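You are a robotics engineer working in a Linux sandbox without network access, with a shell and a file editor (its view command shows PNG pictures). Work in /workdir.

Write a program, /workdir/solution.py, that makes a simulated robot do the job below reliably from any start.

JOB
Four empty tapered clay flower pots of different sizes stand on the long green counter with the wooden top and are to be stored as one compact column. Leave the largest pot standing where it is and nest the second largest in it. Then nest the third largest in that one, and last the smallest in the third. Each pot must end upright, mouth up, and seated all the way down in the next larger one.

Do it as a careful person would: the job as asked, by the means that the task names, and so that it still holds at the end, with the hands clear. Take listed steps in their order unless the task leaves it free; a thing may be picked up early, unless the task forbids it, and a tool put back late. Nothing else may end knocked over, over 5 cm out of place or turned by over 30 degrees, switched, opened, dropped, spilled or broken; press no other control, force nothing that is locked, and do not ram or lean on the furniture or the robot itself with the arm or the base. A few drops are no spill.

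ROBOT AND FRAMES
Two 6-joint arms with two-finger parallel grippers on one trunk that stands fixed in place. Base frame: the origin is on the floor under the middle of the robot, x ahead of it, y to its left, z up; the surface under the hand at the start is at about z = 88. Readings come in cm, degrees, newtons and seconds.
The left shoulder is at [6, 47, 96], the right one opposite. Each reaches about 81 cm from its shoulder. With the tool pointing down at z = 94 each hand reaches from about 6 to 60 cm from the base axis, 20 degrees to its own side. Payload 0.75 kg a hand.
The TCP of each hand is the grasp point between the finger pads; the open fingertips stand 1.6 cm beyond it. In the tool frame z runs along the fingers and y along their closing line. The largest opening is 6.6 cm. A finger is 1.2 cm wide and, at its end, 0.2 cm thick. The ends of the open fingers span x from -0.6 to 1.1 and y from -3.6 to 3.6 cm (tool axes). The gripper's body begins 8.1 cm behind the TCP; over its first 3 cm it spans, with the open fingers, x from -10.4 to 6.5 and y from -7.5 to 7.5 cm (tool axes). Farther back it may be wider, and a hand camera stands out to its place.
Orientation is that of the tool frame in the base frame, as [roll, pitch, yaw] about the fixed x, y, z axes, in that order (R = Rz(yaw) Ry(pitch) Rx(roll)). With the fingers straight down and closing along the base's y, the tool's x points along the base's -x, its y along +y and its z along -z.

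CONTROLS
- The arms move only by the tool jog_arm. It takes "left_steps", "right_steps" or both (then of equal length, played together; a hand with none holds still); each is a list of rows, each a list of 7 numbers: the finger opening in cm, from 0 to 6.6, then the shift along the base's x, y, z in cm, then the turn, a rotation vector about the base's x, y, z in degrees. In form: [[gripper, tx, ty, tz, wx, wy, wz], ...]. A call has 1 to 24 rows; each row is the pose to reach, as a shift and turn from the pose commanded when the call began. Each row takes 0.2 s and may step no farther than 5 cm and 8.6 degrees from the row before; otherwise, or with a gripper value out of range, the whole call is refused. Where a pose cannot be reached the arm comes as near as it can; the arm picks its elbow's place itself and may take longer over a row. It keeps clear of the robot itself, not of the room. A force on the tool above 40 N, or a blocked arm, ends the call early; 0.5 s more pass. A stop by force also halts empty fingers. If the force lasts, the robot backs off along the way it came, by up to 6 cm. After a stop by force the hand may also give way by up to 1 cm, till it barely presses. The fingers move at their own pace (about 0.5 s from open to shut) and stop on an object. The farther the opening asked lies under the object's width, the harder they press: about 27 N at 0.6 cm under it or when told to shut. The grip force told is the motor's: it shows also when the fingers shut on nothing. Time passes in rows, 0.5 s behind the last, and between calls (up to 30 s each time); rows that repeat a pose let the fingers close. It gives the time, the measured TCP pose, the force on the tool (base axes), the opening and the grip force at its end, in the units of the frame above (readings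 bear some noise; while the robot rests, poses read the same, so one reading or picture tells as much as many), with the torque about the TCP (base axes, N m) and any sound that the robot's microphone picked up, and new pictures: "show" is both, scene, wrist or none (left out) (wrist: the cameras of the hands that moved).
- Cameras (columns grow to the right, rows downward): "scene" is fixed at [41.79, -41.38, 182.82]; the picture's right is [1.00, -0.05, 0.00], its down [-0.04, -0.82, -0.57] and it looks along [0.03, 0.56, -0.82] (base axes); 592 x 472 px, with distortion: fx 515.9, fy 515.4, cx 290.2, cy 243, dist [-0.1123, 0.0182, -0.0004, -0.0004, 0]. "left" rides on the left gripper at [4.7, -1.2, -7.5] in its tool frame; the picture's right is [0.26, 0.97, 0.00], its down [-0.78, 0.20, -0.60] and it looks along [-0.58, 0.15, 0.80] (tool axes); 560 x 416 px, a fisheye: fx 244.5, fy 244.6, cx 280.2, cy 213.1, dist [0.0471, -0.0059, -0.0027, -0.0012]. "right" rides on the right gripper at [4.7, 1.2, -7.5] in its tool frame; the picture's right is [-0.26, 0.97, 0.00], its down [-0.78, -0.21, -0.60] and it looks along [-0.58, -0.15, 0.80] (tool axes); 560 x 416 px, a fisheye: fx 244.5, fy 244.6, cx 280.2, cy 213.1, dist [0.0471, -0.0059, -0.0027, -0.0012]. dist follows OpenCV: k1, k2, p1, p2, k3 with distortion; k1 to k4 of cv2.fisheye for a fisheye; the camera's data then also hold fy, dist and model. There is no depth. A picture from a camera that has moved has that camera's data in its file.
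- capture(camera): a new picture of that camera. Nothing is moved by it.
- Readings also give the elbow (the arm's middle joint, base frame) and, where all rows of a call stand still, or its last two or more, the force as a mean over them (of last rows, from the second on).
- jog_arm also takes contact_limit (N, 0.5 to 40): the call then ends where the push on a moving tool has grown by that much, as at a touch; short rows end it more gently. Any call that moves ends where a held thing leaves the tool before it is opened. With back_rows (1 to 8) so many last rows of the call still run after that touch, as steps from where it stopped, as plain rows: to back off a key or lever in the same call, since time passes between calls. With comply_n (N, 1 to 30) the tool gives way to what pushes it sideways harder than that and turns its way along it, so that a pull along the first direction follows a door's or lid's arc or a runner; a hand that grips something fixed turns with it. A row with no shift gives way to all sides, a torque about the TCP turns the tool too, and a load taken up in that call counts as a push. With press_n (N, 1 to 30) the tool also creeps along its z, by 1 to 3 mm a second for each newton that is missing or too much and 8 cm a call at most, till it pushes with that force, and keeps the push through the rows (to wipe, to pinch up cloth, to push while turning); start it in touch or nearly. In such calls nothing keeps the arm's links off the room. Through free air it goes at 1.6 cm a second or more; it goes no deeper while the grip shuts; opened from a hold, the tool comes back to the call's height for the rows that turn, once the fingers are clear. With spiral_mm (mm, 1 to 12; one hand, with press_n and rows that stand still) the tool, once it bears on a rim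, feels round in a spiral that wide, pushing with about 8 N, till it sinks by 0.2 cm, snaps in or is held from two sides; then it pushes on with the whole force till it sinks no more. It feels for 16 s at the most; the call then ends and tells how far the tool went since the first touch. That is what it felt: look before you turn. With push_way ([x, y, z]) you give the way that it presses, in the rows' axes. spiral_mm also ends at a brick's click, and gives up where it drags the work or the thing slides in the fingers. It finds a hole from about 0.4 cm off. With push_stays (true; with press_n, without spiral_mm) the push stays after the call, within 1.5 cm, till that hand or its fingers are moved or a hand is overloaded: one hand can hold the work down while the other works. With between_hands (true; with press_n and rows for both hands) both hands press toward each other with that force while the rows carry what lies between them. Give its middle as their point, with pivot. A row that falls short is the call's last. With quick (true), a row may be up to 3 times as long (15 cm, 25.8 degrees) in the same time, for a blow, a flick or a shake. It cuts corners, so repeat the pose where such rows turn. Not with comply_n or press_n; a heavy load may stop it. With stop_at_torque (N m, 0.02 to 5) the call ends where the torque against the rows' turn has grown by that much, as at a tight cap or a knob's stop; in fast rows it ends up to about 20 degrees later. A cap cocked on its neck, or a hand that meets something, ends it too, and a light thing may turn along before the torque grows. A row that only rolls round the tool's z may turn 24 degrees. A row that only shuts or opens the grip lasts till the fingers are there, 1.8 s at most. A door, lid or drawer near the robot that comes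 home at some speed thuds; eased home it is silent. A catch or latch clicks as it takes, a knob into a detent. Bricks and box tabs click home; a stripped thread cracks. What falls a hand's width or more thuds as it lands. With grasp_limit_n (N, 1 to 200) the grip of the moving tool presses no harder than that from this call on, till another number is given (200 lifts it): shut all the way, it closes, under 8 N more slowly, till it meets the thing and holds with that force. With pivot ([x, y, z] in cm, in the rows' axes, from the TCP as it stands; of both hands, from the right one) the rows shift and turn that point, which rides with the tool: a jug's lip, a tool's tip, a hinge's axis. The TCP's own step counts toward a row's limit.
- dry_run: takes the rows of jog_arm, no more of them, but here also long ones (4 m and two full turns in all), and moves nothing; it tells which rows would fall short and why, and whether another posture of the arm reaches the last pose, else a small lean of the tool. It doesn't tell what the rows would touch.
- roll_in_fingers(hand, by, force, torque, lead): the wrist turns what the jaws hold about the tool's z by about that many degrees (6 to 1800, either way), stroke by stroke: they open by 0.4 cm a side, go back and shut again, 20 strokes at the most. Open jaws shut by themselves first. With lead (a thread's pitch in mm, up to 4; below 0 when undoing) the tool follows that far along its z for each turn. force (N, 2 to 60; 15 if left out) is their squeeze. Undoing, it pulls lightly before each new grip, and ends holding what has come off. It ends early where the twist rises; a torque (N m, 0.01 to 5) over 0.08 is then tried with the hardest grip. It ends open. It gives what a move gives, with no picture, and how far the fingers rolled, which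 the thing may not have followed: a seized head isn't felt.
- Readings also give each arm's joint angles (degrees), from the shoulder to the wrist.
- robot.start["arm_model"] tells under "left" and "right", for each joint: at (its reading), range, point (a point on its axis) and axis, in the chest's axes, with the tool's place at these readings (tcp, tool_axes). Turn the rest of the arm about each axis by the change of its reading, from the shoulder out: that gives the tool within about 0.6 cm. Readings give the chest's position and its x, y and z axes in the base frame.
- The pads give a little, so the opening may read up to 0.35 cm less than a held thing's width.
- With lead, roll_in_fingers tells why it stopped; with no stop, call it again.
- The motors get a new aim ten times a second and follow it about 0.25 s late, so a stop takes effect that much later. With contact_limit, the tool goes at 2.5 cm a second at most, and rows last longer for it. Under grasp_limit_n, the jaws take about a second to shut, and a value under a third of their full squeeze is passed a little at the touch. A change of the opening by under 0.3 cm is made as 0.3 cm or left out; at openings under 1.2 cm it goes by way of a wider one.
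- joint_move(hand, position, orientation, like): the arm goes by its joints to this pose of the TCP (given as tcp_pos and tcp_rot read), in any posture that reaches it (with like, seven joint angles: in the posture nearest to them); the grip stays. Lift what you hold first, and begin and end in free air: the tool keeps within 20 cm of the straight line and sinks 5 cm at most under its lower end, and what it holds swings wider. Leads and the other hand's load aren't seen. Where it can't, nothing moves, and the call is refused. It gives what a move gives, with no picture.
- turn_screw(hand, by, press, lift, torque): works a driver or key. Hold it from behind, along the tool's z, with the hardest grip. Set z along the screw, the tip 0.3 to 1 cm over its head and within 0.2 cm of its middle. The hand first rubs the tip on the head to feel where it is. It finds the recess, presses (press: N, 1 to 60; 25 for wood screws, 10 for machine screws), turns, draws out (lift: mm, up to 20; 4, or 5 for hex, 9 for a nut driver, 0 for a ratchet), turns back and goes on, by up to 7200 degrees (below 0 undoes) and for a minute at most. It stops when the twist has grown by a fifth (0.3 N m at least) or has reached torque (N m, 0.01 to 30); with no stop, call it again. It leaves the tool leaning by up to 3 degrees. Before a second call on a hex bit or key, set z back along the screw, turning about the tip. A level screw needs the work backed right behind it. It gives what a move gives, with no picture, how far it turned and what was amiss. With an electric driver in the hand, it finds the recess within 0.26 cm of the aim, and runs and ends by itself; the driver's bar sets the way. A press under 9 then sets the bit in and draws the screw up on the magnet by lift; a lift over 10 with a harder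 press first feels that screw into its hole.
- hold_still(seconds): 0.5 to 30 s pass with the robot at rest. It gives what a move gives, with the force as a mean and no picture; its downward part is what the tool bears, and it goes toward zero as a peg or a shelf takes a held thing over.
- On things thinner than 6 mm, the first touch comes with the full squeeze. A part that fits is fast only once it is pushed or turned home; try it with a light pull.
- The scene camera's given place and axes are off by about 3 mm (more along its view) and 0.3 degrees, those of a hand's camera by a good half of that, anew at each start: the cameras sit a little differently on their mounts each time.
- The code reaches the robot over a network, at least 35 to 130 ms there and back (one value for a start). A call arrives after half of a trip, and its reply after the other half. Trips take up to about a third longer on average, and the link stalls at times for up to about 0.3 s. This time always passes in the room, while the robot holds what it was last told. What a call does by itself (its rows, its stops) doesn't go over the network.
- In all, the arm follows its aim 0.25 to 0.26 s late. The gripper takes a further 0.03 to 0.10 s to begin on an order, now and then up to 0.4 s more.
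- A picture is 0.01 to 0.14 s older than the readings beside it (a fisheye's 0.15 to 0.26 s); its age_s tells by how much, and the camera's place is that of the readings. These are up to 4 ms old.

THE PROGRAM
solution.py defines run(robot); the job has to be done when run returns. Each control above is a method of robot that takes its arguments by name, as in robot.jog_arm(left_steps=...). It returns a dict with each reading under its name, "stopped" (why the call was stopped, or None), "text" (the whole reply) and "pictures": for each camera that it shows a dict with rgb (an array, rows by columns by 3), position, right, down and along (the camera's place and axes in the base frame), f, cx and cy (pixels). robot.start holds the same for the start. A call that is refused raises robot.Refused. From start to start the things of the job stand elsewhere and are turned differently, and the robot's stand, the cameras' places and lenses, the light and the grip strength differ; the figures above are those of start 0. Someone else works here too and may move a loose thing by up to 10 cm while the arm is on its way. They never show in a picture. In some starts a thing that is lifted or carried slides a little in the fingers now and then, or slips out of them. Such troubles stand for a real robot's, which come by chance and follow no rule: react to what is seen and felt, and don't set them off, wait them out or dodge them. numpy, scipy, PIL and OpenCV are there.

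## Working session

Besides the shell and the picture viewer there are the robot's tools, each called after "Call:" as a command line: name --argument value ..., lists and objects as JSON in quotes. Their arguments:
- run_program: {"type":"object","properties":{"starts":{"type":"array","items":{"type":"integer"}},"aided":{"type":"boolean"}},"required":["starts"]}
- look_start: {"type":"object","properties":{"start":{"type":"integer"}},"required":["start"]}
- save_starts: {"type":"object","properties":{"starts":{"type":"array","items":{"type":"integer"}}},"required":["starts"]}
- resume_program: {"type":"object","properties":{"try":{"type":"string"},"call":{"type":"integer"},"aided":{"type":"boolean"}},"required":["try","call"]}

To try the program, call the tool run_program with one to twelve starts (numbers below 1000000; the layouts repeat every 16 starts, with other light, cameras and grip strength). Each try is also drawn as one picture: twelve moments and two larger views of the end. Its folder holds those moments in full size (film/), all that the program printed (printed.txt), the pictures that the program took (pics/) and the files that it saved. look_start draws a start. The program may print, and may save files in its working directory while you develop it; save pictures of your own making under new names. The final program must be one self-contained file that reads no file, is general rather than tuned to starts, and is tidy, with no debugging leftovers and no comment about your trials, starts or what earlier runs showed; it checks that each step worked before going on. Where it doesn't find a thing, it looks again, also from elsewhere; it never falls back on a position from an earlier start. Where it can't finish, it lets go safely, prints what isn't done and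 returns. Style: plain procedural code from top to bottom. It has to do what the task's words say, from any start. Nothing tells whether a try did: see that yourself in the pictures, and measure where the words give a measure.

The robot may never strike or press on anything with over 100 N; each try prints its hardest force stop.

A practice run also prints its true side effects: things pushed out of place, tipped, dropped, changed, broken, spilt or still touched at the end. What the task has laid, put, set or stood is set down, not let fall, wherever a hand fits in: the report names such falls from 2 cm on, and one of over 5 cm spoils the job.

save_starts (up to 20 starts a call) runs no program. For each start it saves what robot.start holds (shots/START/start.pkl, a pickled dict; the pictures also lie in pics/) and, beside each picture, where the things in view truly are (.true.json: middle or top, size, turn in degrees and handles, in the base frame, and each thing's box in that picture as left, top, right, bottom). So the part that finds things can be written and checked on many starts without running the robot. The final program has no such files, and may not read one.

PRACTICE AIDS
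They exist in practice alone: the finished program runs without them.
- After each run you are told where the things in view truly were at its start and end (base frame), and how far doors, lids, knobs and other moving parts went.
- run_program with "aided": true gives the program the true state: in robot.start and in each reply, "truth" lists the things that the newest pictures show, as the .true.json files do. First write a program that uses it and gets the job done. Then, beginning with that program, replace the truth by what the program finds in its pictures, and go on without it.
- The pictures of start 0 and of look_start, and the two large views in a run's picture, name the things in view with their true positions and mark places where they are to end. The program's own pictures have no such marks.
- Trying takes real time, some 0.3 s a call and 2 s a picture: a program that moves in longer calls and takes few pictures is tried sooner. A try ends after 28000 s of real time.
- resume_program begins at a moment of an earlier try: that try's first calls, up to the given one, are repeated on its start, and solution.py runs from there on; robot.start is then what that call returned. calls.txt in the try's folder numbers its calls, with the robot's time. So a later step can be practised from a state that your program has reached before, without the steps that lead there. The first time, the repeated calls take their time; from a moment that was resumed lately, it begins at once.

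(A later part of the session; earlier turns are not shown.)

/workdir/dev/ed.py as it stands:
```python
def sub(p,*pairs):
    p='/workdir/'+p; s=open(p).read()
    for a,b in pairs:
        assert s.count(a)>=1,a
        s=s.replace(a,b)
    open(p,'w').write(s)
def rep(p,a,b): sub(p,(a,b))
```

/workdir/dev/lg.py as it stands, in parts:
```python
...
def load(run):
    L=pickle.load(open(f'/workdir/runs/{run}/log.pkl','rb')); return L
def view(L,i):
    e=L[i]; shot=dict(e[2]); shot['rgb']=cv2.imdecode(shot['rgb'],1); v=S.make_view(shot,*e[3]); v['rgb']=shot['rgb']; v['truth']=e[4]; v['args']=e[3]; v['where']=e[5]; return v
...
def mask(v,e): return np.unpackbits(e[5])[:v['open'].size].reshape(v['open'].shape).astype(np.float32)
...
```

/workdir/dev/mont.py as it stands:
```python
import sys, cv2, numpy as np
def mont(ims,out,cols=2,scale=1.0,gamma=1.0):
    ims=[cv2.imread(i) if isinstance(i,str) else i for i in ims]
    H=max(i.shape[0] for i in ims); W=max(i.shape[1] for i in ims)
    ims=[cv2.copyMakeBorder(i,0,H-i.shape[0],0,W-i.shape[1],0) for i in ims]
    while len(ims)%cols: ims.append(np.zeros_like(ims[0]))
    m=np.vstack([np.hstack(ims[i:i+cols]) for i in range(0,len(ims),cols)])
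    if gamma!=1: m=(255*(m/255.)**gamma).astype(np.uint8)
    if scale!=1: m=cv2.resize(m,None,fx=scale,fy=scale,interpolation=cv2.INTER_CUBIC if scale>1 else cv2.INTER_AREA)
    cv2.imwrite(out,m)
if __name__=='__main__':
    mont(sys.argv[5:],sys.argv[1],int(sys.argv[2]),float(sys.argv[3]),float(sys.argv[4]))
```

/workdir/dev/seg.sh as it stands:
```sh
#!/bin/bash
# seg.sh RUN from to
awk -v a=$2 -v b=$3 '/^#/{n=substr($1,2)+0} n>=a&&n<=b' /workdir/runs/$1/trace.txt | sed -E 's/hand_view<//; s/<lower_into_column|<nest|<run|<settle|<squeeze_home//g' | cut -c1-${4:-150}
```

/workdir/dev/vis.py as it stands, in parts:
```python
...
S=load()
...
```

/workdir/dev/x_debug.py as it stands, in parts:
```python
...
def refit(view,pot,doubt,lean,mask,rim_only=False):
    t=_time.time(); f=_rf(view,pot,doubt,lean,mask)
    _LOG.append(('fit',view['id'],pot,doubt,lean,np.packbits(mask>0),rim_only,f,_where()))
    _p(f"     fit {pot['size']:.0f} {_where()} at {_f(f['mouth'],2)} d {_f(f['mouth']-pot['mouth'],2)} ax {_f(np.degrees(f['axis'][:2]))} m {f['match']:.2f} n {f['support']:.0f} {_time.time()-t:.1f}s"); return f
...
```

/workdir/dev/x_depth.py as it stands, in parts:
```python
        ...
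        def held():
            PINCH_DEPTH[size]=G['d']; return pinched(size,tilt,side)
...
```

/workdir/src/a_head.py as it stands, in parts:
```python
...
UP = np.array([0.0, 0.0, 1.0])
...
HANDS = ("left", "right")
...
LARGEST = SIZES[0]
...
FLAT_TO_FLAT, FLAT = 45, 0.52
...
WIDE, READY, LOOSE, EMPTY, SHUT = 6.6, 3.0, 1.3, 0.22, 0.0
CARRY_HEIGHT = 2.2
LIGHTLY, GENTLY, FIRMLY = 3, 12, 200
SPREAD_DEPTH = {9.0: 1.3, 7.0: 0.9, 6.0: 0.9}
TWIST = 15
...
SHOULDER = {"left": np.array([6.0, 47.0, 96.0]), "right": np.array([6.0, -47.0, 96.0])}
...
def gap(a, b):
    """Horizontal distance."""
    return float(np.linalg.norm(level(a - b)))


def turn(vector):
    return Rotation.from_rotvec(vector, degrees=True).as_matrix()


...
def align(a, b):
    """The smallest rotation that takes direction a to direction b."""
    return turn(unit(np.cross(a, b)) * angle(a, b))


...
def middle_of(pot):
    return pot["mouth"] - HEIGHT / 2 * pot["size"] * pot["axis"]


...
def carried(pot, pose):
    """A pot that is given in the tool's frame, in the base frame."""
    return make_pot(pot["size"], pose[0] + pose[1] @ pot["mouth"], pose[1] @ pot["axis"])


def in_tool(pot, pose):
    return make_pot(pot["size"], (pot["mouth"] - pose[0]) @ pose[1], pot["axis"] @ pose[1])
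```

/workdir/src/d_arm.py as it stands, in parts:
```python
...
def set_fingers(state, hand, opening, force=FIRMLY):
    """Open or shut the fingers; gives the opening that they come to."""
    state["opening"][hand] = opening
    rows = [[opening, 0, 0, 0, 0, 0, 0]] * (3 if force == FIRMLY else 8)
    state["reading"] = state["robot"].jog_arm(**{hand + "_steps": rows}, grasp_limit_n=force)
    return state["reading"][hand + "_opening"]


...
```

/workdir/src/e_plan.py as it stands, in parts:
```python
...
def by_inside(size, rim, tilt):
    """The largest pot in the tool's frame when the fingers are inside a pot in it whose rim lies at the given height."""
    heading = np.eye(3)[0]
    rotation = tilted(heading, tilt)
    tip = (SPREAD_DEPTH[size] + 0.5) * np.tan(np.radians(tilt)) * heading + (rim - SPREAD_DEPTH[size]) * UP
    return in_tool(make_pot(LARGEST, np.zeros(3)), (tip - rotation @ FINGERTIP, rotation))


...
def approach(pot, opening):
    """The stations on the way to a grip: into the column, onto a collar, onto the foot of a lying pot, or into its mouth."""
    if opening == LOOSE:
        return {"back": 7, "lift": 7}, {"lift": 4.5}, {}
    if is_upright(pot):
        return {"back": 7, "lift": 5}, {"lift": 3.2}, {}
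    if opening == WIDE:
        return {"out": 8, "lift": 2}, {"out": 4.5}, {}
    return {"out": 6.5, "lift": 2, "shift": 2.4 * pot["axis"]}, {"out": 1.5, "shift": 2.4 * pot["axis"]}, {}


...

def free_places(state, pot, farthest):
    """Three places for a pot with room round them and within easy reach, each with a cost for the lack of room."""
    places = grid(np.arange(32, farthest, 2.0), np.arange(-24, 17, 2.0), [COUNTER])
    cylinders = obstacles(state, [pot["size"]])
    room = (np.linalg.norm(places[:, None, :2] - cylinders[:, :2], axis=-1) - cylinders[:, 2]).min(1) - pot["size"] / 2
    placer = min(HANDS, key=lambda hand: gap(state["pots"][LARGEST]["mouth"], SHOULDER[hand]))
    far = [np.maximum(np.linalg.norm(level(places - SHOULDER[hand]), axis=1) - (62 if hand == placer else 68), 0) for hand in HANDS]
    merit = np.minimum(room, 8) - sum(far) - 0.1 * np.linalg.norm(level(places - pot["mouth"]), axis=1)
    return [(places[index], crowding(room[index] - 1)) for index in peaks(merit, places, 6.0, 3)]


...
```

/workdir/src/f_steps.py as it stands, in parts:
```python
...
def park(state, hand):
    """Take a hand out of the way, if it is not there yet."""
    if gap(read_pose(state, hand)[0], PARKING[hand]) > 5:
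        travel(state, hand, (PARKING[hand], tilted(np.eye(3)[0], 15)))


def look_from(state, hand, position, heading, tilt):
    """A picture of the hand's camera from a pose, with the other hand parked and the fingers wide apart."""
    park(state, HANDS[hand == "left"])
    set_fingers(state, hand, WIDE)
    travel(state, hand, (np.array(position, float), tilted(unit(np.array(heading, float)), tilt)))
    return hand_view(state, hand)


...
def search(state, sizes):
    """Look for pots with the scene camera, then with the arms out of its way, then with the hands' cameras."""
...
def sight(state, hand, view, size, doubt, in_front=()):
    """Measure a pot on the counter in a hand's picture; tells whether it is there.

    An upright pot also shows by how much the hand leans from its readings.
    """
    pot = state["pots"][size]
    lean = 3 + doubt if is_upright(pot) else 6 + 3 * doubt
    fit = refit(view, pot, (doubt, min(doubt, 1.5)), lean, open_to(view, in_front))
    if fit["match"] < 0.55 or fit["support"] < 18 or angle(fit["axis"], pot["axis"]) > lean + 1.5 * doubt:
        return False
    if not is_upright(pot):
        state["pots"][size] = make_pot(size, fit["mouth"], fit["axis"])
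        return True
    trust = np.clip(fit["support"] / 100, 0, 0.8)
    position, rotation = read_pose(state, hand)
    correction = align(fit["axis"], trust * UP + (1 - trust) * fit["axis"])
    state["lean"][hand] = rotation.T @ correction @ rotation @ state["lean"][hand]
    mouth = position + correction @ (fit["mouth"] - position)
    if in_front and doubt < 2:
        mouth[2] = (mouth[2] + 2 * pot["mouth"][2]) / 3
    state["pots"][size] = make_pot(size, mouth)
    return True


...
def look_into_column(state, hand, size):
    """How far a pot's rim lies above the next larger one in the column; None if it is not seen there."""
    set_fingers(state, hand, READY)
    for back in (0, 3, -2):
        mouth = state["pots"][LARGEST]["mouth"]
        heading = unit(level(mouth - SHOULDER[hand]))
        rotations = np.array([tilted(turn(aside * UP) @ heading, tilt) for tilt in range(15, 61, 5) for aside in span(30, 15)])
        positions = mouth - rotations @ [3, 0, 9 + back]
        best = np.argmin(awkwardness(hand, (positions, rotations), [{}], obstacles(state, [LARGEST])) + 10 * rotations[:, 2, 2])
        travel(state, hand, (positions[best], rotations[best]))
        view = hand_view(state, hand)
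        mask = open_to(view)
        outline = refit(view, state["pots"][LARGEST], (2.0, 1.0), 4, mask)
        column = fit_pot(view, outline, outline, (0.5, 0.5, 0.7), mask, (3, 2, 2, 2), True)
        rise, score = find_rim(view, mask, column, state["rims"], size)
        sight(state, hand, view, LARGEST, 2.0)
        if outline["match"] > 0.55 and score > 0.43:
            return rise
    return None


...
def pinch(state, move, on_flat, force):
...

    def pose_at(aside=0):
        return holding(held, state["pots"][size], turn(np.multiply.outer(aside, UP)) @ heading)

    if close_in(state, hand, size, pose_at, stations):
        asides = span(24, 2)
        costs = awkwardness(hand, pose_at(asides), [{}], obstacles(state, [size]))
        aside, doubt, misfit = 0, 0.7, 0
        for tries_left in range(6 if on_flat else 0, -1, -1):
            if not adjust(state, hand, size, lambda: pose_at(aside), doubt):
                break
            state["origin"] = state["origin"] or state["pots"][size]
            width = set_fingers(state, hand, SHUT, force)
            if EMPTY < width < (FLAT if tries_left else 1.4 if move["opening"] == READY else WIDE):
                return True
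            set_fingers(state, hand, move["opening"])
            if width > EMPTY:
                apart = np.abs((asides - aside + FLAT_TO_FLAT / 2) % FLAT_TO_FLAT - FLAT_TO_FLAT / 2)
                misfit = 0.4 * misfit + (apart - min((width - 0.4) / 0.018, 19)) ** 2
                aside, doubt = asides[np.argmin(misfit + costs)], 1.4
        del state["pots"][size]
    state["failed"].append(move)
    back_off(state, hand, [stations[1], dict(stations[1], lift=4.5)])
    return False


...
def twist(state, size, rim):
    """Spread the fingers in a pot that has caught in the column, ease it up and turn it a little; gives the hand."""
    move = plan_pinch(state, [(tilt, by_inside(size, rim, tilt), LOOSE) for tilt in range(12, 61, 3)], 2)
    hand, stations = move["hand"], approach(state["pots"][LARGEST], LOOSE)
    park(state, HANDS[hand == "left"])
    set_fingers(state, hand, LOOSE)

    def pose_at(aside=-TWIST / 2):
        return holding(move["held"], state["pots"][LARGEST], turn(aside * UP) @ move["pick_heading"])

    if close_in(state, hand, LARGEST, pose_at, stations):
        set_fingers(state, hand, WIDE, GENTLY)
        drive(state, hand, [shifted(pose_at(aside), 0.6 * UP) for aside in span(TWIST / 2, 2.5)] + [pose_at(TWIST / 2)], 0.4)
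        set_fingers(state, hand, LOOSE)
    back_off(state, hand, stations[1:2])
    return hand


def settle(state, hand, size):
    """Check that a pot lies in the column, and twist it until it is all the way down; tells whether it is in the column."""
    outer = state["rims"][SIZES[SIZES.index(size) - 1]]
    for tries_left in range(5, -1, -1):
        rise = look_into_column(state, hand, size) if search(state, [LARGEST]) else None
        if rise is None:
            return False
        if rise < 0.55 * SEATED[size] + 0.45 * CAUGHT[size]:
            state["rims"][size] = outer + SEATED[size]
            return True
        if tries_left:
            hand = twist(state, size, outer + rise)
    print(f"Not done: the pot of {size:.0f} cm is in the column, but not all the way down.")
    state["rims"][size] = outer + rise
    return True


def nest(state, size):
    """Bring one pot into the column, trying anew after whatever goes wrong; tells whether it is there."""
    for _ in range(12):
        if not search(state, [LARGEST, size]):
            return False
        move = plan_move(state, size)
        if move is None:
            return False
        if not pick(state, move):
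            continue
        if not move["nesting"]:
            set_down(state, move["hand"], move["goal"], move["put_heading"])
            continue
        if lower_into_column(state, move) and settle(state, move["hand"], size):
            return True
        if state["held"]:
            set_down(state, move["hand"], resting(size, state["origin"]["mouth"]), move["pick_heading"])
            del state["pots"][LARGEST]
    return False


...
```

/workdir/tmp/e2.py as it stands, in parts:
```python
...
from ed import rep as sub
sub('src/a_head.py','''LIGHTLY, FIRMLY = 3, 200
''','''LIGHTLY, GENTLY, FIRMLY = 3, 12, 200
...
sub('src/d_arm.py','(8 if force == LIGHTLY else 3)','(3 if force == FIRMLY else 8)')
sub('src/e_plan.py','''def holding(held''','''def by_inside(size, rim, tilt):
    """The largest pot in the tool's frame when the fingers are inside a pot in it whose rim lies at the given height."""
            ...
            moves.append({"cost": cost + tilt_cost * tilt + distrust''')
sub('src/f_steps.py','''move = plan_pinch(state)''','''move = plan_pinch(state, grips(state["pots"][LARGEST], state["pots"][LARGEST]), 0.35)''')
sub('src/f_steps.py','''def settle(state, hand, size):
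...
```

Call:
run_program --starts '[8]' --aided true

```text
start 8: the program ran to its end; ended at 645 s after 362 calls; force stops 20, the hardest at 54 N; side effects: coffee mill crank was changed; picture: runs/030_start8/film.png
truly, at the start (base frame, cm): clay pot middle [32.8, 4.8, 92.0], turned -7.0 degrees; clay pot top [46.6, -5.0, 88.5], turned 82.0 degrees; clay pot middle [50.2, -28.8, 91.1], turned 179.0 degrees; clay pot top [32.8, 4.8, 88.5], turned -7.0 degrees; clay pot middle [36.1, -31.2, 90.7], turned -96.0 degrees; clay pot top [50.2, -28.8, 88.5], turned 179.0 degrees; batter jug middle [36.9, 39.8, 93.0], turned 30.0 degrees; waffle iron lid middle [47.8, 67.0, 98.0], turned to -0.0 degrees (shut 0.0, open 105.0); waffle iron middle [49.5, 67.0, 92.7], turned -90.0 degrees; coffee mill crank middle [65.6, -33.8, 109.5], turned to 0.0 degrees (shut 0.0, open 360.0); clay pot middle [46.6, -5.0, 92.9], turned 82.0 degrees; cream jug middle [62.6, 32.6, 94.0], turned 10.0 degrees
truly, at the end (base frame, cm): clay pot middle [32.8, 4.8, 92.0], turned -7.0 degrees; clay pot top [46.6, -5.0, 88.5], turned 82.0 degrees; clay pot middle [63.5, -29.8, 91.1], turned -48.0 degrees; clay pot top [32.8, 4.8, 88.5], turned -7.0 degrees; clay pot middle [36.1, -31.2, 90.7], turned -96.0 degrees; clay pot top [63.5, -29.8, 88.5], turned -48.0 degrees; coffee mill crank middle [65.6, -33.7, 110.4], turned to -13.9 degrees (shut 0.0, open 360.0); grounds glass middle [71.2, -29.0, 92.3], turned -108.0 degrees; batter jug middle [36.9, 39.8, 93.0], turned 30.0 degrees; Bougies drawer middle [49.2, -35.0, 75.6], slid to 0.0 (shut 0.0, open 40.9); clay pot middle [46.6, -5.0, 92.9], turned 82.0 degrees; waffle iron lid middle [47.8, 67.0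, 98.0], turned to -0.0 degrees (shut 0.0, open 105.0); waffle iron middle [49.5, 67.0, 92.7], turned -90.0 degrees; Moules drawer middle [49.1, -35.0, 63.7], slid to 0.0 (shut 0.0, open 40.9); cream jug middle [62.6, 32.6, 94.0], turned 10.0 degrees
truly, parts that move: waffle iron lid turns from 0 (shut) to 105 (open) degrees: -0 at the start, -0 to -0 on the way, -0 at the end; coffee mill crank turns from 0 (shut) to 360 (open) degrees: 0 at the start, -13.9 to 36.9 on the way, -13.9 at the end; Bougies drawer slides from 0 (shut) to 409 (open) mm: 0 at the start, 0 to 0 on the way, 0 at the end; Moules drawer slides from 0 (shut) to 409 (open) mm: 0 at the start, 0 to 0 on the way, 0 at the end; kettle lid turns from 0 (shut) to 82 (open) degrees: -0 at the start, -0 to -0 on the way, -0 at the end
d0.5 a0 f8: | w4.1>4.1 dz0.9 t3 y13 m0.2 | w6.5>6.5 dz0.3 t7 y7 m0.8 | w4.1>4.1 dz0.4 t3 y13 m0.4
d0.5 a0.6 f8: | w6.6>6.6 dz0.0 t0 y-51 m1.1 | w4.3>6.6 dz0.0 t0 y36 m2.3 | w3.6>3.7 dz1.1 t1 y15 m0.4
d0.5 a1.2 f8: | w4.2>4.2 dz0.9 t3 y16 m0.7 | w6.6>6.6 dz0.0 t0 y0 m1.5 | w4.2>4.2 dz0.7 t3 y14 m0.6
d0.9 a0 f8: | w3.9>3.9 dz0.4 t3 y12 m0.3 | w6.6>6.6 dz0.3 t7 y10 m1.4 | w3.5>3.5 dz0.2 t1 y17 m0.5
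d0.9 a0.6 f8: | w3.5>3.6 dz0.4 t2 y14 m0.5 | w3.9>4.4 dz0.2 t4 y13 m0.4 | w4.4>4.4 dz0.3 t3 y15 m0.1
d0.9 a1.2 f8: | w3.7>3.7 dz0.8 t3 y10 m1.0 | w4.1>6.6 dz0.1 t1 y-1 m2.3 | w3.8>3.9 dz0.1 t1 y-3 m0.2
d1.4 a0 f8: | w3.8>4.1 dz0.1 t0 y14 m0.1 | w3.7>3.7 dz0.0 t2 y14 m0.1 | w3.2>4.0 dz0.0 t1 y12 m0.3
d1.4 a0.6 f8: | w2.6>3.0 dz0.0 t2 y6 m0.2 | w2.5>2.7 dz0.0 t1 y-2 m0.1 | w3.9>3.9 dz0.0 t0 y13 m0.1
d1.4 a1.2 f8: | w5.3>5.3 dz0.1 t0 y-8 m0.9 | w6.6>6.6 dz0.0 t0 y0 m0.0 | w6.6>6.6 dz0.0 t0 y0 m0.0
```

```bash
cd /workdir; cat > tmp/e3.py <<'EOF'
import sys; sys.path.insert(0,'dev')
from ed import rep as sub
sub('src/a_head.py','3, 12, 200','3, 8, 200')
sub('src/a_head.py','{9.0: 1.3, 7.0: 0.9, 6.0: 0.9}','{9.0: 1.2, 7.0: 0.8, 6.0: 0.7}')
sub('src/e_plan.py','(SPREAD_DEPTH[size] + 0.5)','(SPREAD_DEPTH[size] + 0.2)')
sub('src/e_plan.py','''return {"back": 7, "lift": 7}, {"lift": 4.5}, {}''','''return {"back": 7, "lift": 7, "tilt": 4}, {"back": 1, "lift": 4.2, "tilt": 7}, {}''')
sub('src/f_steps.py','0.6 * UP) for aside','0.9 * UP) for aside')
sub('src/f_steps.py','''        for tries_left in range(6 if on_flat else 0, -1, -1):
''','''        for leeway in 0.015 * np.arange(8 if on_flat else 2):
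''')
sub('src/f_steps.py','''(FLAT if tries_left else 1.4 if move["opening"] == READY else WIDE)''','''(FLAT + leeway if on_flat else 1.4 if move["opening"] == READY else WIDE)''')
sub('src/f_steps.py','''min((width - 0.4) / 0.018, 19)''','''min((width - 0.4 - leeway) / 0.018, 19)''')
sub('src/f_steps.py','''        if not search(state, [LARGEST, size]):
            return False
''','''        if not search(state, [LARGEST, size]):
            return settle(state, size)
''')
sub('src/f_steps.py','settle(state, move["hand"], size)','settle(state, size, move["hand"])')
sub('src/f_steps.py','def settle(state, hand, size):','def settle(state, size, hand=None):')
sub('src/f_steps.py','''        rise = look_into_column(state, hand, size) if search(state, [LARGEST]) else None
''','''        rise = look_into_column(state, hand or placer(state), size) if search(state, [LARGEST]) else None
''')
sub('src/e_plan.py','''    placer = min(HANDS, key=lambda hand: gap(state["pots"][LARGEST]["mouth"], SHOULDER[hand]))
''','')
sub('src/e_plan.py','hand == placer else','hand == placer(state) else')
sub('src/e_plan.py','''def free_places(''','''def placer(state):
    """The hand that is nearer to the column."""
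    return min(HANDS, key=lambda hand: gap(state["pots"][LARGEST]["mouth"], SHOULDER[hand]))


def free_places(''')
sub('src/f_steps.py','''    set_fingers(state, hand, READY)
    for back in''','''    park(state, HANDS[hand == "left"])
    set_fingers(state, hand, READY)
    for back in''')
EOF
python tmp/e3.py
cat > dev/x_skew.py <<'EOF'
_ff=feel_flat
def feel_flat(state):
    _ff(state); state['flat']=turn(SKEW_*UP)@state['flat']
SKEW_=16
EOF
python build.py dev/x_skew.py dev/x_debug.py; bash dev/seg.sh 028_start21 0 200 200 | grep -B3 -A3 "sight: False"
```

```text
1301 lines
     fit 11 sight<check at [55.21 2.12 96.99] d [0.12 0.36 -0.65] ax [1.2 -1.4] m 0.90 n 58 0.1s
#39 view 68 check tcp [56.4 5.8 108.1] open 0.41  11:[54.7 0.7 92.9]t0y-93 9:[54.7 1.0 103.8]t11y43 7:[57.0 -12.5 91.1]t0y159 6:[38.8 -5.9 90.7]t0y25
     fit 11 sight<check at [55.26 1.61 97.09] d [-0.09 -0.36 -0.01] ax [-0.0 0.1] m 0.72 n 12 0.1s
#39 sight: False
#41 view 72 check tcp [56.6 5.7 104.1] open 0.41  11:[54.7 0.7 92.9]t0y-93 9:[54.7 1.2 99.6]t5y43 7:[57.0 -12.5 91.1]t0y159 6:[38.8 -5.9 90.7]t0y25
     fit 11 sight<check at [55.41 1.43 96.91] d [0.07 -0.53 -0.18] ax [-0.2 -0.8] m 0.81 n 21 0.1s
#43 view 76 check tcp [57.4 4.8 100.1] open 0.41  11:[54.7 0.7 92.9]t0y-93 9:[55.2 0.5 95.6]t0y43 7:[57.0 -12.5 91.1]t0y159 6:[38.8 -5.9 90.7]t0y25
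```

Call:
run_program --starts '[6,8,13]' --aided true

```text
start 6: the program ran to its end; ended at 479 s after 306 calls; force stops 0; side effects: clay pot was pushed out of place; picture: runs/031_start6/film.png
truly, at the start (base frame, cm): clay pot middle [33.6, 0.7, 92.0], turned 96.0 degrees; clay pot middle [64.3, -35.3, 91.1], turned -152.0 degrees; clay pot top [33.6, 0.7, 88.5], turned 96.0 degrees; clay pot middle [49.3, -19.8, 90.7], turned 27.0 degrees; clay pot top [64.3, -35.3, 88.5], turned -152.0 degrees; batter jug middle [41.9, 44.8, 93.0], turned 30.0 degrees; waffle iron lid middle [52.8, 72.0, 98.0], turned to -0.0 degrees (shut 0.0, open 105.0); coffee mill crank middle [70.5, -28.8, 109.5], turned to 0.0 degrees (shut 0.0, open 360.0); waffle iron middle [54.5, 72.0, 92.7], turned -90.0 degrees; clay pot middle [59.2, -5.1, 92.9], turned 173.0 degrees
truly, at the end (base frame, cm): clay pot middle [64.4, -3.8, 92.9], turned 104.0 degrees; clay pot middle [64.4, -3.8, 92.6], turned -166.0 degrees; clay pot middle [64.4, -3.8, 93.8], turned -76.0 degrees; batter jug middle [41.9, 44.8, 93.0], turned 30.0 degrees; kettle lid middle [60.3, -64.0, 109.5], turned to -0.0 degrees (shut 0.0, open 82.0); slice of bread middle [37.4, -73.0, 88.7]; kettle switch middle [50.7, -69.2, 91.8], turned to 0.0 degrees (shut 0.0, open 14.0); waffle iron lid middle [52.8, 72.0, 98.0], turned to -0.0 degrees (shut 0.0, open 105.0); kettle middle [60.3, -66.8, 99.4], turned -90.0 degrees; waffle iron middle [54.5, 72.0, 92.7], turned -90.0 degrees; kettle base middle [60.0, -63.2, 89.1], turned -90.0 degrees
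truly, parts that move: waffle iron lid turns from 0 (shut) to 105 (open) degrees: -0 at the start, -0 to -0 on the way, -0 at the end; coffee mill crank turns from 0 (shut) to 360 (open) degrees: 0 at the start, 0 to 0 on the way, 0 at the end; Bougies drawer slides from 0 (shut) to 409 (open) mm: 0 at the start, 0 to 0 on the way, 0 at the end; kettle lid turns from 0 (shut) to 82 (open) degrees: -0 at the start, -0 to -0 on the way, -0 at the end; Moules drawer slides from 0 (shut) to 409 (open) mm: 0 at the start, 0 to 0 on the way, 0 at the end; Bouchons drawer slides from 0 (shut) to 409 (open) mm: 0 at the start, 0 to 0 on the way, 0 at the end; kettle switch turns from 0 (shut) to 14 (open) degrees: 0 at the start, 0 to 0 on the way, 0 at the end

start 8: the program ran to its end; ended at 317 s after 185 calls; force stops 0; side effects: none; picture: runs/031_start8/film.png
truly, at the start (base frame, cm): clay pot middle [32.8, 4.8, 92.0], turned -7.0 degrees; clay pot top [46.6, -5.0, 88.5], turned 82.0 degrees; clay pot middle [50.2, -28.8, 91.1], turned 179.0 degrees; clay pot top [32.8, 4.8, 88.5], turned -7.0 degrees; clay pot middle [36.1, -31.2, 90.7], turned -96.0 degrees; clay pot top [50.2, -28.8, 88.5], turned 179.0 degrees; batter jug middle [36.9, 39.8, 93.0], turned 30.0 degrees; waffle iron lid middle [47.8, 67.0, 98.0], turned to -0.0 degrees (shut 0.0, open 105.0); waffle iron middle [49.5, 67.0, 92.7], turned -90.0 degrees; coffee mill crank middle [65.6, -33.8, 109.5], turned to 0.0 degrees (shut 0.0, open 360.0); clay pot middle [46.6, -5.0, 92.9], turned 82.0 degrees; cream jug middle [62.6, 32.6, 94.0], turned 10.0 degrees
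truly, at the end (base frame, cm): clay pot middle [46.6, -5.3, 92.9], turned -7.0 degrees; clay pot top [46.6, -5.3, 88.5], turned 83.0 degrees; clay pot middle [46.6, -5.3, 92.6], turned 173.0 degrees; clay pot top [46.6, -5.3, 89.4], turned -7.0 degrees; clay pot middle [46.6, -5.3, 93.9], turned -52.0 degrees; clay pot top [46.6, -5.3, 89.9], turned 173.0 degrees; batter jug middle [36.9, 39.8, 93.0], turned 30.0 degrees; waffle iron lid middle [47.8, 67.0, 98.0], turned to -0.0 degrees (shut 0.0, open 105.0); kettle lid middle [55.1, -68.5, 109.5], turned to -0.0 degrees (shut 0.0, open 82.0); waffle iron middle [49.5, 67.0, 92.7], turned -90.0 degrees; kettle switch middle [45.4, -73.7, 91.8], turned to 0.0 degrees (shut 0.0, open 14.0); coffee mill crank middle [65.6, -33.8, 109.5], turned to 0.0 degrees (shut 0.0, open 360.0); kettle middle [55.0, -71.3, 99.4], turned -90.0 degrees; slice of bread middle [32.4, -78.0, 88.7]; kettle base middle [55.0, -68.2, 89.1], turned -90.0 degrees; cream jug middle [62.6, 32.6, 94.0], turned 10.0 degrees
truly, parts that move: waffle iron lid turns from 0 (shut) to 105 (open) degrees: -0 at the start, -0 to -0 on the way, -0 at the end; coffee mill crank turns from 0 (shut) to 360 (open) degrees: 0 at the start, 0 to 0 on the way, 0 at the end; Bougies drawer slides from 0 (shut) to 409 (open) mm: 0 at the start, 0 to 0 on the way, 0 at the end; kettle lid turns from 0 (shut) to 82 (open) degrees: -0 at the start, -0 to -0 on the way, -0 at the end; Bouchons drawer slides from 0 (shut) to 409 (open) mm: 0 at the start, 0 to 0 on the way, 0 at the end; Moules drawer slides from 0 (shut) to 409 (open) mm: 0 at the start, 0 to 0 on the way, 0 at the end; Serviettes drawer slides from 0 (shut) to 409 (open) mm: 0 at the start,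 0 to 0 on the way, 0 at the end; waffle iron switch turns from 0 (shut) to 48 (open) degrees: 0 at the start, 0 to 0 on the way, 0 at the end

start 13: the program ran to its end; ended at 360 s after 201 calls; force stops 0; side effects: none; picture: runs/031_start13/film.png
truly, at the start (base frame, cm): clay pot middle [29.4, 4.8, 92.0], turned 1.0 degrees; clay pot middle [56.4, -30.0, 91.1], turned 97.0 degrees; clay pot top [29.4, 4.8, 88.5], turned 1.0 degrees; clay pot middle [39.9, -38.2, 90.7], turned -70.0 degrees; clay pot top [56.4, -30.0, 88.5], turned 97.0 degrees; waffle iron lid middle [47.8, 57.0, 98.0], turned to -0.0 degrees (shut 0.0, open 105.0); batter jug middle [36.9, 29.8, 93.0], turned 30.0 degrees; clay pot middle [48.3, -14.5, 92.9], turned 15.0 degrees; waffle iron middle [49.5, 57.0, 92.7], turned -90.0 degrees; coffee mill crank middle [65.5, -43.8, 109.5], turned to 0.0 degrees (shut 0.0, open 360.0)
truly, at the end (base frame, cm): clay pot middle [49.0, -14.2, 92.9], turned 22.0 degrees; clay pot top [49.0, -14.2, 88.5], turned 22.0 degrees; clay pot middle [49.0, -14.2, 92.6], turned 112.0 degrees; clay pot top [49.0, -14.2, 89.4], turned 22.0 degrees; clay pot middle [49.0, -14.2, 94.0], turned -23.0 degrees; clay pot top [49.0, -14.2, 89.9], turned 112.0 degrees; waffle iron lid middle [47.8, 57.0, 98.0], turned to -0.0 degrees (shut 0.0, open 105.0); batter jug middle [36.9, 29.8, 93.0], turned 30.0 degrees; waffle iron middle [49.5, 57.0, 92.7], turned -90.0 degrees; coffee mill crank middle [65.5, -43.8, 109.5], turned to 0.0 degrees (shut 0.0, open 360.0); kettle lid middle [55.1, -78.5, 109.5], turned to -0.0 degrees (shut 0.0, open 82.0); Bougies drawer middle [49.2, -45.0, 75.6], slid to 0.0 (shut 0.0, open 40.9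); clay pot middle [49.0, -14.2, 92.9], turned 22.0 degrees
truly, parts that move: waffle iron lid turns from 0 (shut) to 105 (open) degrees: -0 at the start, -0 to -0 on the way, -0 at the end; coffee mill crank turns from 0 (shut) to 360 (open) degrees: 0 at the start, 0 to 0 on the way, 0 at the end; Bougies drawer slides from 0 (shut) to 409 (open) mm: 0 at the start, 0 to 0 on the way, 0 at the end; kettle lid turns from 0 (shut) to 82 (open) degrees: -0 at the start, -0 to -0 on the way, -0 at the end; Bouchons drawer slides from 0 (shut) to 409 (open) mm: 0 at the start, 0 to 0 on the way, 0 at the end; waffle iron switch turns from 0 (shut) to 48 (open) degrees: 0 at the start, 0 to 0 on the way, 0 at the end; kettle switch turns from 0 (shut) to 14 (open) degrees: 0 at the start, 0 to 0 on the way, 0 at the end
```

```bash
cd /workdir; for s in 6 8 13; do echo == $s; grep -E "look_into_column:|plan_pinch|STOP|failed" runs/031_start$s/trace.txt | cut -c1-130; done
```

```text
== 6
#4 plan_pinch: right c17 t48 h54
#78 look_into_column: 9.0 -0.27 true [0.0 -0.2 -0.2] col [60.5 -3.8]y175 t1 dyaw 14
#78 plan_pinch: right c110 t54 h36
#91 look_into_column: 9.0 -0.17 true [0.1 0.0 -0.2] col [61.4 -3.8]y-172 t0 dyaw 15
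#91 plan_pinch: right c116 t57 h36
#108 look_into_column: 9.0 -0.17 true [0.2 0.1 -0.2] col [62.2 -4.2]y-156 t0 dyaw 13
#108 plan_pinch: right c122 t60 h42
#124 look_into_column: 9.0 -0.22 true [0.0 0.1 -0.3] col [63.1 -4.2]y-145 t1 dyaw 6
#124 plan_pinch: right c160 t60 h36
#141 look_into_column: 9.0 -0.87 true [0.0 0.0 -0.9] col [64.1 -3.8]y-131 t0 dyaw 0
#181 look_into_column: 7.0 -0.40 true [0.0 -0.1 -1.2] col [64.1 -3.8]y-131 t2 dyaw 9
#181 plan_pinch: right c170 t60 h36
#192 reach: failed miss [0.1 0.0 0.9] close_in<twist<settle
#197 look_into_column: 7.0 -0.35 true [0.0 -0.2 -1.2] col [64.2 -3.7]y-130 t2 dyaw 9
#197 plan_pinch: right c190 t60 h36
#203 reach: failed miss [-0.0 -0.1 -1.1] close_in<twist<settle
#208 look_into_column: 7.0 -0.40 true [0.0 -0.2 -1.2] col [64.2 -3.7]y-130 t2 dyaw 9
#208 plan_pinch: right c184 t60 h36
#226 look_into_column: 7.0 -1.25 true [0.0 0.0 -2.1] col [64.4 -3.8]y-121 t0 dyaw 0
#303 look_into_column: 6.0 0.80 true [0.0 0.0 -1.4] col [64.4 -3.8]y-121 t0 dyaw 0
== 8
#5 plan_pinch: right c8 t21 h12
#65 look_into_column: 9.0 -0.27 true [0.1 0.0 -0.2] col [46.7 -5.2]y80 t0 dyaw 15
#65 plan_pinch: right c43 t21 h48
#81 look_into_column: 9.0 -0.22 true [0.1 0.0 -0.2] col [46.7 -5.2]y80 t0 dyaw -15
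#81 plan_pinch: right c38 t18 h48
#95 look_into_column: 9.0 -0.97 true [0.0 0.0 -0.9] col [46.6 -5.2]y81 t0 dyaw 0
#122 look_into_column: 7.0 -1.25 true [0.0 0.0 -2.1] col [46.6 -5.2]y81 t0 dyaw 0
#150 look_into_column: 6.0 1.50 true [0.0 0.0 -0.6] col [46.7 -5.3]y82 t1 dyaw 10
#150 plan_pinch: right c38 t18 h48
#167 look_into_column: 6.0 1.80 true [0.1 0.0 -0.2] col [46.6 -5.3]y83 t1 dyaw -21
#167 plan_pinch: right c38 t18 h48
#182 look_into_column: 6.0 0.85 true [0.0 0.0 -1.2] col [46.6 -5.3]y83 t0 dyaw 0
== 13
#8 plan_pinch: right c7 t21 h42
#45 look_into_column: 9.0 -0.32 true [0.0 -0.1 -0.2] col [48.6 -14.3]y21 t0 dyaw 15
#45 plan_pinch: right c24 t12 h36
#58 look_into_column: 9.0 -0.17 true [0.2 0.1 -0.2] col [48.7 -14.3]y22 t0 dyaw -15
#58 plan_pinch: right c24 t12 h36
#71 look_into_column: 9.0 -0.97 true [0.1 0.0 -0.9] col [48.9 -14.2]y22 t0 dyaw 0
#103 look_into_column: 7.0 -0.50 true [0.0 0.0 -1.2] col [48.9 -14.2]y22 t0 dyaw 14
#103 plan_pinch: right c24 t12 h36
#118 look_into_column: 7.0 -0.20 true [0.1 0.2 -1.2] col [49.0 -14.2]y22 t1 dyaw -16
#118 plan_pinch: right c24 t12 h36
#132 look_into_column: 7.0 -1.25 true [0.0 0.0 -2.1] col [49.0 -14.2]y22 t0 dyaw 0
#169 look_into_column: 6.0 1.65 true [0.0 0.0 -0.4] col [49.0 -14.2]y22 t1 dyaw 14
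#169 plan_pinch: right c24 t12 h36
#184 look_into_column: 6.0 1.70 true [0.0 0.0 -0.4] col [49.0 -14.2]y22 t0 dyaw -15
#184 plan_pinch: right c24 t12 h36
#198 look_into_column: 6.0 0.85 true [0.0 0.0 -1.2] col [49.0 -14.2]y22 t1 dyaw 0
```

```bash
cd /workdir; bash dev/seg.sh 031_start6 0 50 170 | grep -v "fit " | sed -E 's/ 9:.*//' | head -40; python dev/sm.py 019 | cut -c1-100
```

```text
#1 view 0 scene_view<search   11:[59.2 -5.1 92.9]t0y173
#1 find_pots: 7:[64.7 -34.2]1.14 11:[59.5 -4.7]1.03
#4 view 4 look_from<survey_fixtures tcp [46.0 -24.9 115.3] open 6.61  11:[59.2 -5.1 92.9]t0y173
#4 find_mill: [74.9 -24.6 -3.1 -1.4 -0.4] 0.61
#4 find_glass: [78.9 -29.1] 0.83
#4 plan_pinch: right c17 t48 h54
#8 view 10 close_in<pinch tcp [50.9 -7.6 103.6] open 3.01  11:[59.2 -5.1 92.9]t0y173
#10 view 14 close_in<pinch tcp [54.9 -1.5 100.8] open 3.01  11:[59.2 -5.1 92.9]t0y173
#11 close_in: True
#12 view 18 adjust<pinch tcp [55.2 -1.9 97.8] open 3.01  11:[59.2 -5.1 92.9]t0y173
#16 view 26 adjust<pinch tcp [55.2 -1.6 97.8] open 3.01  11:[59.2 -5.1 92.9]t0y173
#17 set_fingers: 0.0 f3 -> 0.61 lean [-1.5 -2.1 1.7] az 54
#19 view 30 adjust<pinch tcp [55.2 -1.6 97.9] open 3.01  11:[59.2 -5.1 92.9]t0y172
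#21 view 34 adjust<pinch tcp [55.7 -0.8 98.0] open 3.01  11:[59.2 -5.1 92.9]t0y172
#24 view 40 adjust<pinch tcp [56.0 -1.1 98.0] open 3.01  11:[59.2 -5.1 92.9]t0y172
#25 set_fingers: 0.0 f3 -> 0.99 lean [-1.8 -1.7 2.0] az 42
#27 view 44 adjust<pinch tcp [56.0 -1.1 98.0] open 2.99  11:[59.2 -5.1 92.9]t0y174
#29 view 48 adjust<pinch tcp [54.8 -3.1 98.0] open 2.99  11:[59.2 -5.1 92.9]t0y174
#32 view 54 adjust<pinch tcp [54.3 -2.7 97.9] open 2.99  11:[59.2 -5.1 92.9]t0y174
#33 set_fingers: 0.0 f3 -> 0.47 lean [-1.3 -2.1 1.5] az 68
#33 pinch: True
#34 set_fingers: 0.0 f200 -> 0.41 lean [-1.3 -2.1 1.5] az 68
#35 view 58 feel_flat<feel_flat tcp [54.4 -2.7 98.0] open 0.41  11:[59.2 -4.8 93.0]t0y178
#36 set_fingers: 1.31 f200 -> 1.31 lean [-1.7 -1.7 1.8] az 68
#37 plan_move: 9.0 right t48 s-1 o3.0 c18 h54>39 nest True goal [59.4 -3.9 98.2]
#42 view 70 close_in<pinch tcp [33.0 -7.4 101.8] open 3.02  11:[59.2 -4.8 92.9]t0y178
#46 view 78 close_in<pinch tcp [36.9 -1.3 99.7] open 3.02  11:[59.2 -4.8 92.9]t0y178
#47 close_in: True
#48 view 82 adjust<pinch tcp [36.9 -1.8 96.4] open 3.02  11:[59.2 -4.8 92.9]t0y178
#49 set_fingers: 0.0 f200 -> 0.85 lean [-2.4 -1.5 2.6] az 54
019_start2 L2 9:92.9 7:92.6 6:93.9 col 0.8cm 9deg pinches 8 moves 3  
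019_start9 L9 9:92.9 7:92.6 6:94.0 col 0.6cm -3deg pinches 9 moves 4  
019_start10 L10 9:92.9 7:92.6 6:93.9 col 0.5cm -7deg pinches 13 moves 5 {'sightF': 1} 
019_start11 L11 9:92.9 7:92.6 6:94.0 col 0.2cm -10deg pinches 8 moves 3 {'slip': 1, 'followF': 1} 
019_start12 L12 9:92.9 7:92.6 6:94.0 col 0.2cm -11deg pinches 8 moves 3  
019_start14 L14 9:91.6(out t78) 7:91.1(out t0) 6:90.7(out t0) col 0.3cm 10deg pinches 3 moves 1 {'sl
019_start15 L15 9:92.9 7:92.6 6:94.0 col 0.2cm -7deg pinches 10 moves 4 {'slip': 1, 'followF': 1, 't
019_start16 L0 9:92.9 7:92.6 6:93.9 col 0.7cm -8deg pinches 8 moves 4  
019_start17 L1 9:92.9 7:92.6 6:93.9 col 0.6cm -1deg pinches 9 moves 3  
019_start18 L2 9:92.9 7:90.8(out t78) 6:90.7(out t0) col 0.4cm -2deg pinches 8 moves 9 {'slip': 1, '
```

```bash
cd /workdir; bash dev/seg.sh 031_start6 56 79 200 | sed -E 's/ 7:.*//' | cut -c1-140
```

```text
#58 view 100 adjust<pinch tcp [37.6 -0.5 96.4] open 3.04  11:[59.2 -4.8 92.9]t0y178 9:[33.9 0.9 92.0]t0y93
     fit 9 sight<adjust<pinch at [33.65 1.49 95.80] d [0.03 0.00 -0.03] ax [0.5 0.1] m 0.87 n 63 0.0s
#59 set_fingers: 0.0 f200 -> 0.41 lean [-1.9 -1.7 2.1] az 72
#59 pinch: True
#61 view 105 pick tcp [37.5 -0.5 98.2] open 0.41  11:[59.2 -4.8 92.9]t0y178 9:[34.3 0.8 93.8]t1y92
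     fit 9 follow<pick at [34.02 1.35 97.59] d [0.35 -0.10 0.03] ax [-1.1 -0.1] m 0.85 n 50 0.1s
#61 pick: True
#63 view 109 check tcp [49.9 -7.1 108.2] open 0.41  11:[59.2 -4.8 92.9]t0y178 9:[47.9 -3.8 103.8]t4y60
     fit 9 follow<check at [47.98 -3.59 107.65] d [-0.03 -0.03 -0.03] ax [-4.2 -1.8] m 0.79 n 37 0.2s
     fit 11 sight<check at [60.26 -3.94 97.36] d [0.90 -0.04 0.11] ax [-0.6 -1.2] m 0.78 n 49 0.2s
#66 view 116 check tcp [61.5 -8.1 108.5] open 0.41  11:[59.2 -4.8 92.9]t0y178 9:[60.1 -4.5 104.6]t12y60
     fit 11 sight<check at [59.86 -4.27 96.85] d [-0.34 -0.21 -0.43] ax [0.4 -0.0] m 0.76 n 10 0.1s
#66 sight: False
#69 view 122 check tcp [61.8 -7.9 103.9] open 0.41  11:[59.2 -4.8 92.9]t0y178 9:[60.0 -4.6 99.8]t5y60
     fit 11 sight<check at [60.98 -3.37 96.42] d [0.77 0.69 -0.85] ax [3.2 0.7] m 0.71 n 27 0.1s
#72 view 128 check tcp [63.1 -6.8 99.7] open 0.41  11:[60.5 -4.0 93.0]t0y177 9:[60.9 -3.6 95.5]t2y60
     fit 11 sight<check at [60.76 -3.44 97.35] d [-0.33 -0.10 0.36] ax [-0.6 0.6] m 0.83 n 35 0.1s
#72 finger_room: 0.41
#73 touch: miss [0.2 0.2 0.6] F [24 17 10] lower_into_column
#74 set_fingers: 1.31 f200 -> 1.31 lean [-1.7 -1.9 1.8] az 39
#78 view 138 look_into_column tcp [56.9 -6.7 105.7] open 3.01  11:[60.5 -3.8 92.9]t0y175 9:[60.5 -4.0 93.6]t1y54
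     fit 11 look_into_column at [61.27 -3.10 97.10] d [0.52 0.33 -0.01] ax [0.5 0.2] m 0.89 n 84 0.1s
#78 find_rim: [-0.27 0.78]
     fit 11 sight<look_into_column at [61.25 -3.11 97.12] d [0.50 0.32 0.01] ax [0.6 0.3] m 0.90 n 85 0.1s
#78 look_into_column: 9.0 -0.27 true [0.0 -0.2 -0.2] col [60.5 -3.8]y175 t1 dyaw 14
#78 plan_pinch: right c110 t54 h36
#79 set_fingers: 1.3 f200 -> 1.31 lean [-1.6 -2.4 1.7] az 39
```

```bash
cd /workdir; cat dev/vis.py | head -12; cat > dev/t_rel.py <<'EOF'
import sys,glob,numpy as np,pickle
from lg import *
from multiprocessing import Pool
V=[((1,1,1),'now'),((1,.4,1),'z.4'),((1,.4,.5),'z.4 l.5'),((.6,.4,.5),'xy.6 z.4 l.5'),((1,1,.5),'l.5'),((.6,.25,.35),'tight')]
def one(run):
    L=load(run); out=[]; held=None; k=0
    for i,e in enumerate(L):
        if e[0]=='fit' and e[8].startswith('follow') and e[7]['match']>.6:
            p=L[e[1]][3][0]; held=S.in_tool(e[7],p)
        if e[0]=='fit' and e[8].startswith('sight<check') and held is not None:
            k=0 if e[3][0]>3 else k+1
            if k==0 or k>3: continue
            v=view(L,e[1]); T={round(t['size'][0]):t for t in v['truth'] if t['name']=='clay pot' and 'centre' in t}; D=round(held['size'])
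            if 11 not in T or D not in T: continue
            pose=v['args'][0]; h=S.carried(held,pose); tr=np.array(T[11]['centre'])-T[D]['centre']; row=[D,k]
            row.append(S.gap(S.middle_of(e[2])-S.middle_of(h),tr))
            for (a,b,c),n in V:
                f=S.refit(v,e[2],(e[3][0]*a,e[3][1]*b),e[4]*c,mask(v,e))
                if f['match']<.55 or f['support']<18: row.append(row[2]); continue
                tt=np.clip(f['support']/100,0,.8); C=S.align(f['axis'],tt*S.UP+(1-tt)*f['axis'])
                m=pose[0]+C@(f['mouth']-pose[0]); hm=pose[0]+C@(S.middle_of(h)-pose[0])
                row.append(S.gap(m-hm,tr))
            out.append(row)
    return out
if __name__=='__main__':
    runs=[f.split('/')[-2] for a in sys.argv[1:] for f in glob.glob(f'/workdir/runs/{a}*/log.pkl')]
    A=np.array(sum(Pool(2).map(one,runs),[]))
    for k in (1,2,3):
        for D in (9,7,6):
            a=A[(A[:,0]==D)&(A[:,1]==k)]; print(k,D,len(a),' | '.join(f"{n} {np.sqrt((a[:,j+2]**2).mean()):.2f}/{a[:,j+2].max():.2f}" for j,n in enumerate(['prior']+[v[1] for v in V])))
EOF
cd dev; time python t_rel.py 019 028 031
```

```text
import cv2, numpy as np
def load():
    import glob, types
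    S=types.ModuleType('S'); exec(compile(''.join(open(f).read() for f in sorted(glob.glob('/workdir/src/[a-y]_*.py'))),'main','exec'),S.__dict__); return S
S=load()
def draw(rgb,view,pots,scale=2,gamma=.65,mask=None,rim=()):
    im=(255*(rgb[:,:,::-1]/255.)**gamma).astype(np.uint8)
    im=cv2.resize(im,None,fx=scale,fy=scale,interpolation=cv2.INTER_CUBIC)
    if mask is not None:
        cs,_=cv2.findContours(cv2.resize((mask>0).astype(np.uint8),None,fx=scale,fy=scale,interpolation=cv2.INTER_NEAREST),cv2.RETR_LIST,cv2.CHAIN_APPROX_NONE); cv2.drawContours(im,cs,-1,(255,255,0),1)
    for k,p in enumerate(list(pots)+list(rim)):
        if p is None: continue
1 9 24 prior 0.67/1.14 | now 0.37/0.94 | z.4 0.37/0.94 | z.4 l.5 0.36/0.94 | xy.6 z.4 l.5 0.39/0.94 | l.5 0.37/0.94 | tight 0.38/0.94
1 7 23 prior 0.80/1.58 | now 0.24/0.56 | z.4 0.20/0.39 | z.4 l.5 0.27/0.56 | xy.6 z.4 l.5 0.28/0.67 | l.5 0.26/0.52 | tight 0.28/0.66
1 6 23 prior 0.71/1.17 | now 0.24/0.47 | z.4 0.23/0.47 | z.4 l.5 0.19/0.38 | xy.6 z.4 l.5 0.31/1.15 | l.5 0.22/0.45 | tight 0.24/0.69
2 9 24 prior 0.38/0.89 | now 0.43/1.94 | z.4 0.21/0.78 | z.4 l.5 0.30/1.02 | xy.6 z.4 l.5 0.29/0.99 | l.5 0.35/1.11 | tight 0.30/1.02
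2 7 23 prior 0.30/0.70 | now 0.14/0.34 | z.4 0.14/0.34 | z.4 l.5 0.13/0.34 | xy.6 z.4 l.5 0.13/0.34 | l.5 0.14/0.34 | tight 0.13/0.34
2 6 23 prior 0.27/0.49 | now 0.12/0.22 | z.4 0.12/0.24 | z.4 l.5 0.12/0.23 | xy.6 z.4 l.5 0.12/0.23 | l.5 0.12/0.23 | tight 0.12/0.23
3 9 23 prior 0.25/0.59 | now 0.19/0.63 | z.4 0.19/0.62 | z.4 l.5 0.19/0.64 | xy.6 z.4 l.5 0.20/0.63 | l.5 0.18/0.54 | tight 0.20/0.62
3 7 23 prior 0.15/0.36 | now 0.09/0.22 | z.4 0.09/0.23 | z.4 l.5 0.08/0.23 | xy.6 z.4 l.5 0.09/0.23 | l.5 0.08/0.22 | tight 0.09/0.23
3 6 22 prior 0.13/0.21 | now 0.10/0.21 | z.4 0.11/0.22 | z.4 l.5 0.11/0.22 | xy.6 z.4 l.5 0.11/0.22 | l.5 0.10/0.22 | tight 0.11/0.23
real	0m40.316s
user	1m17.642s
sys	0m0.360s
```

```bash
cd /workdir; python - <<'EOF'
import sys; sys.path.insert(0,'dev')
from ed import rep as sub
sub('src/f_steps.py','(doubt, min(doubt, 1.5)), lean','(doubt, min(0.4 * doubt if in_front else doubt, 1.5)), lean')
EOF
python build.py dev/x_debug.py; rm -rf tmp/src_v6; cp -r src tmp/src_v6
```

```text
1295 lines
```

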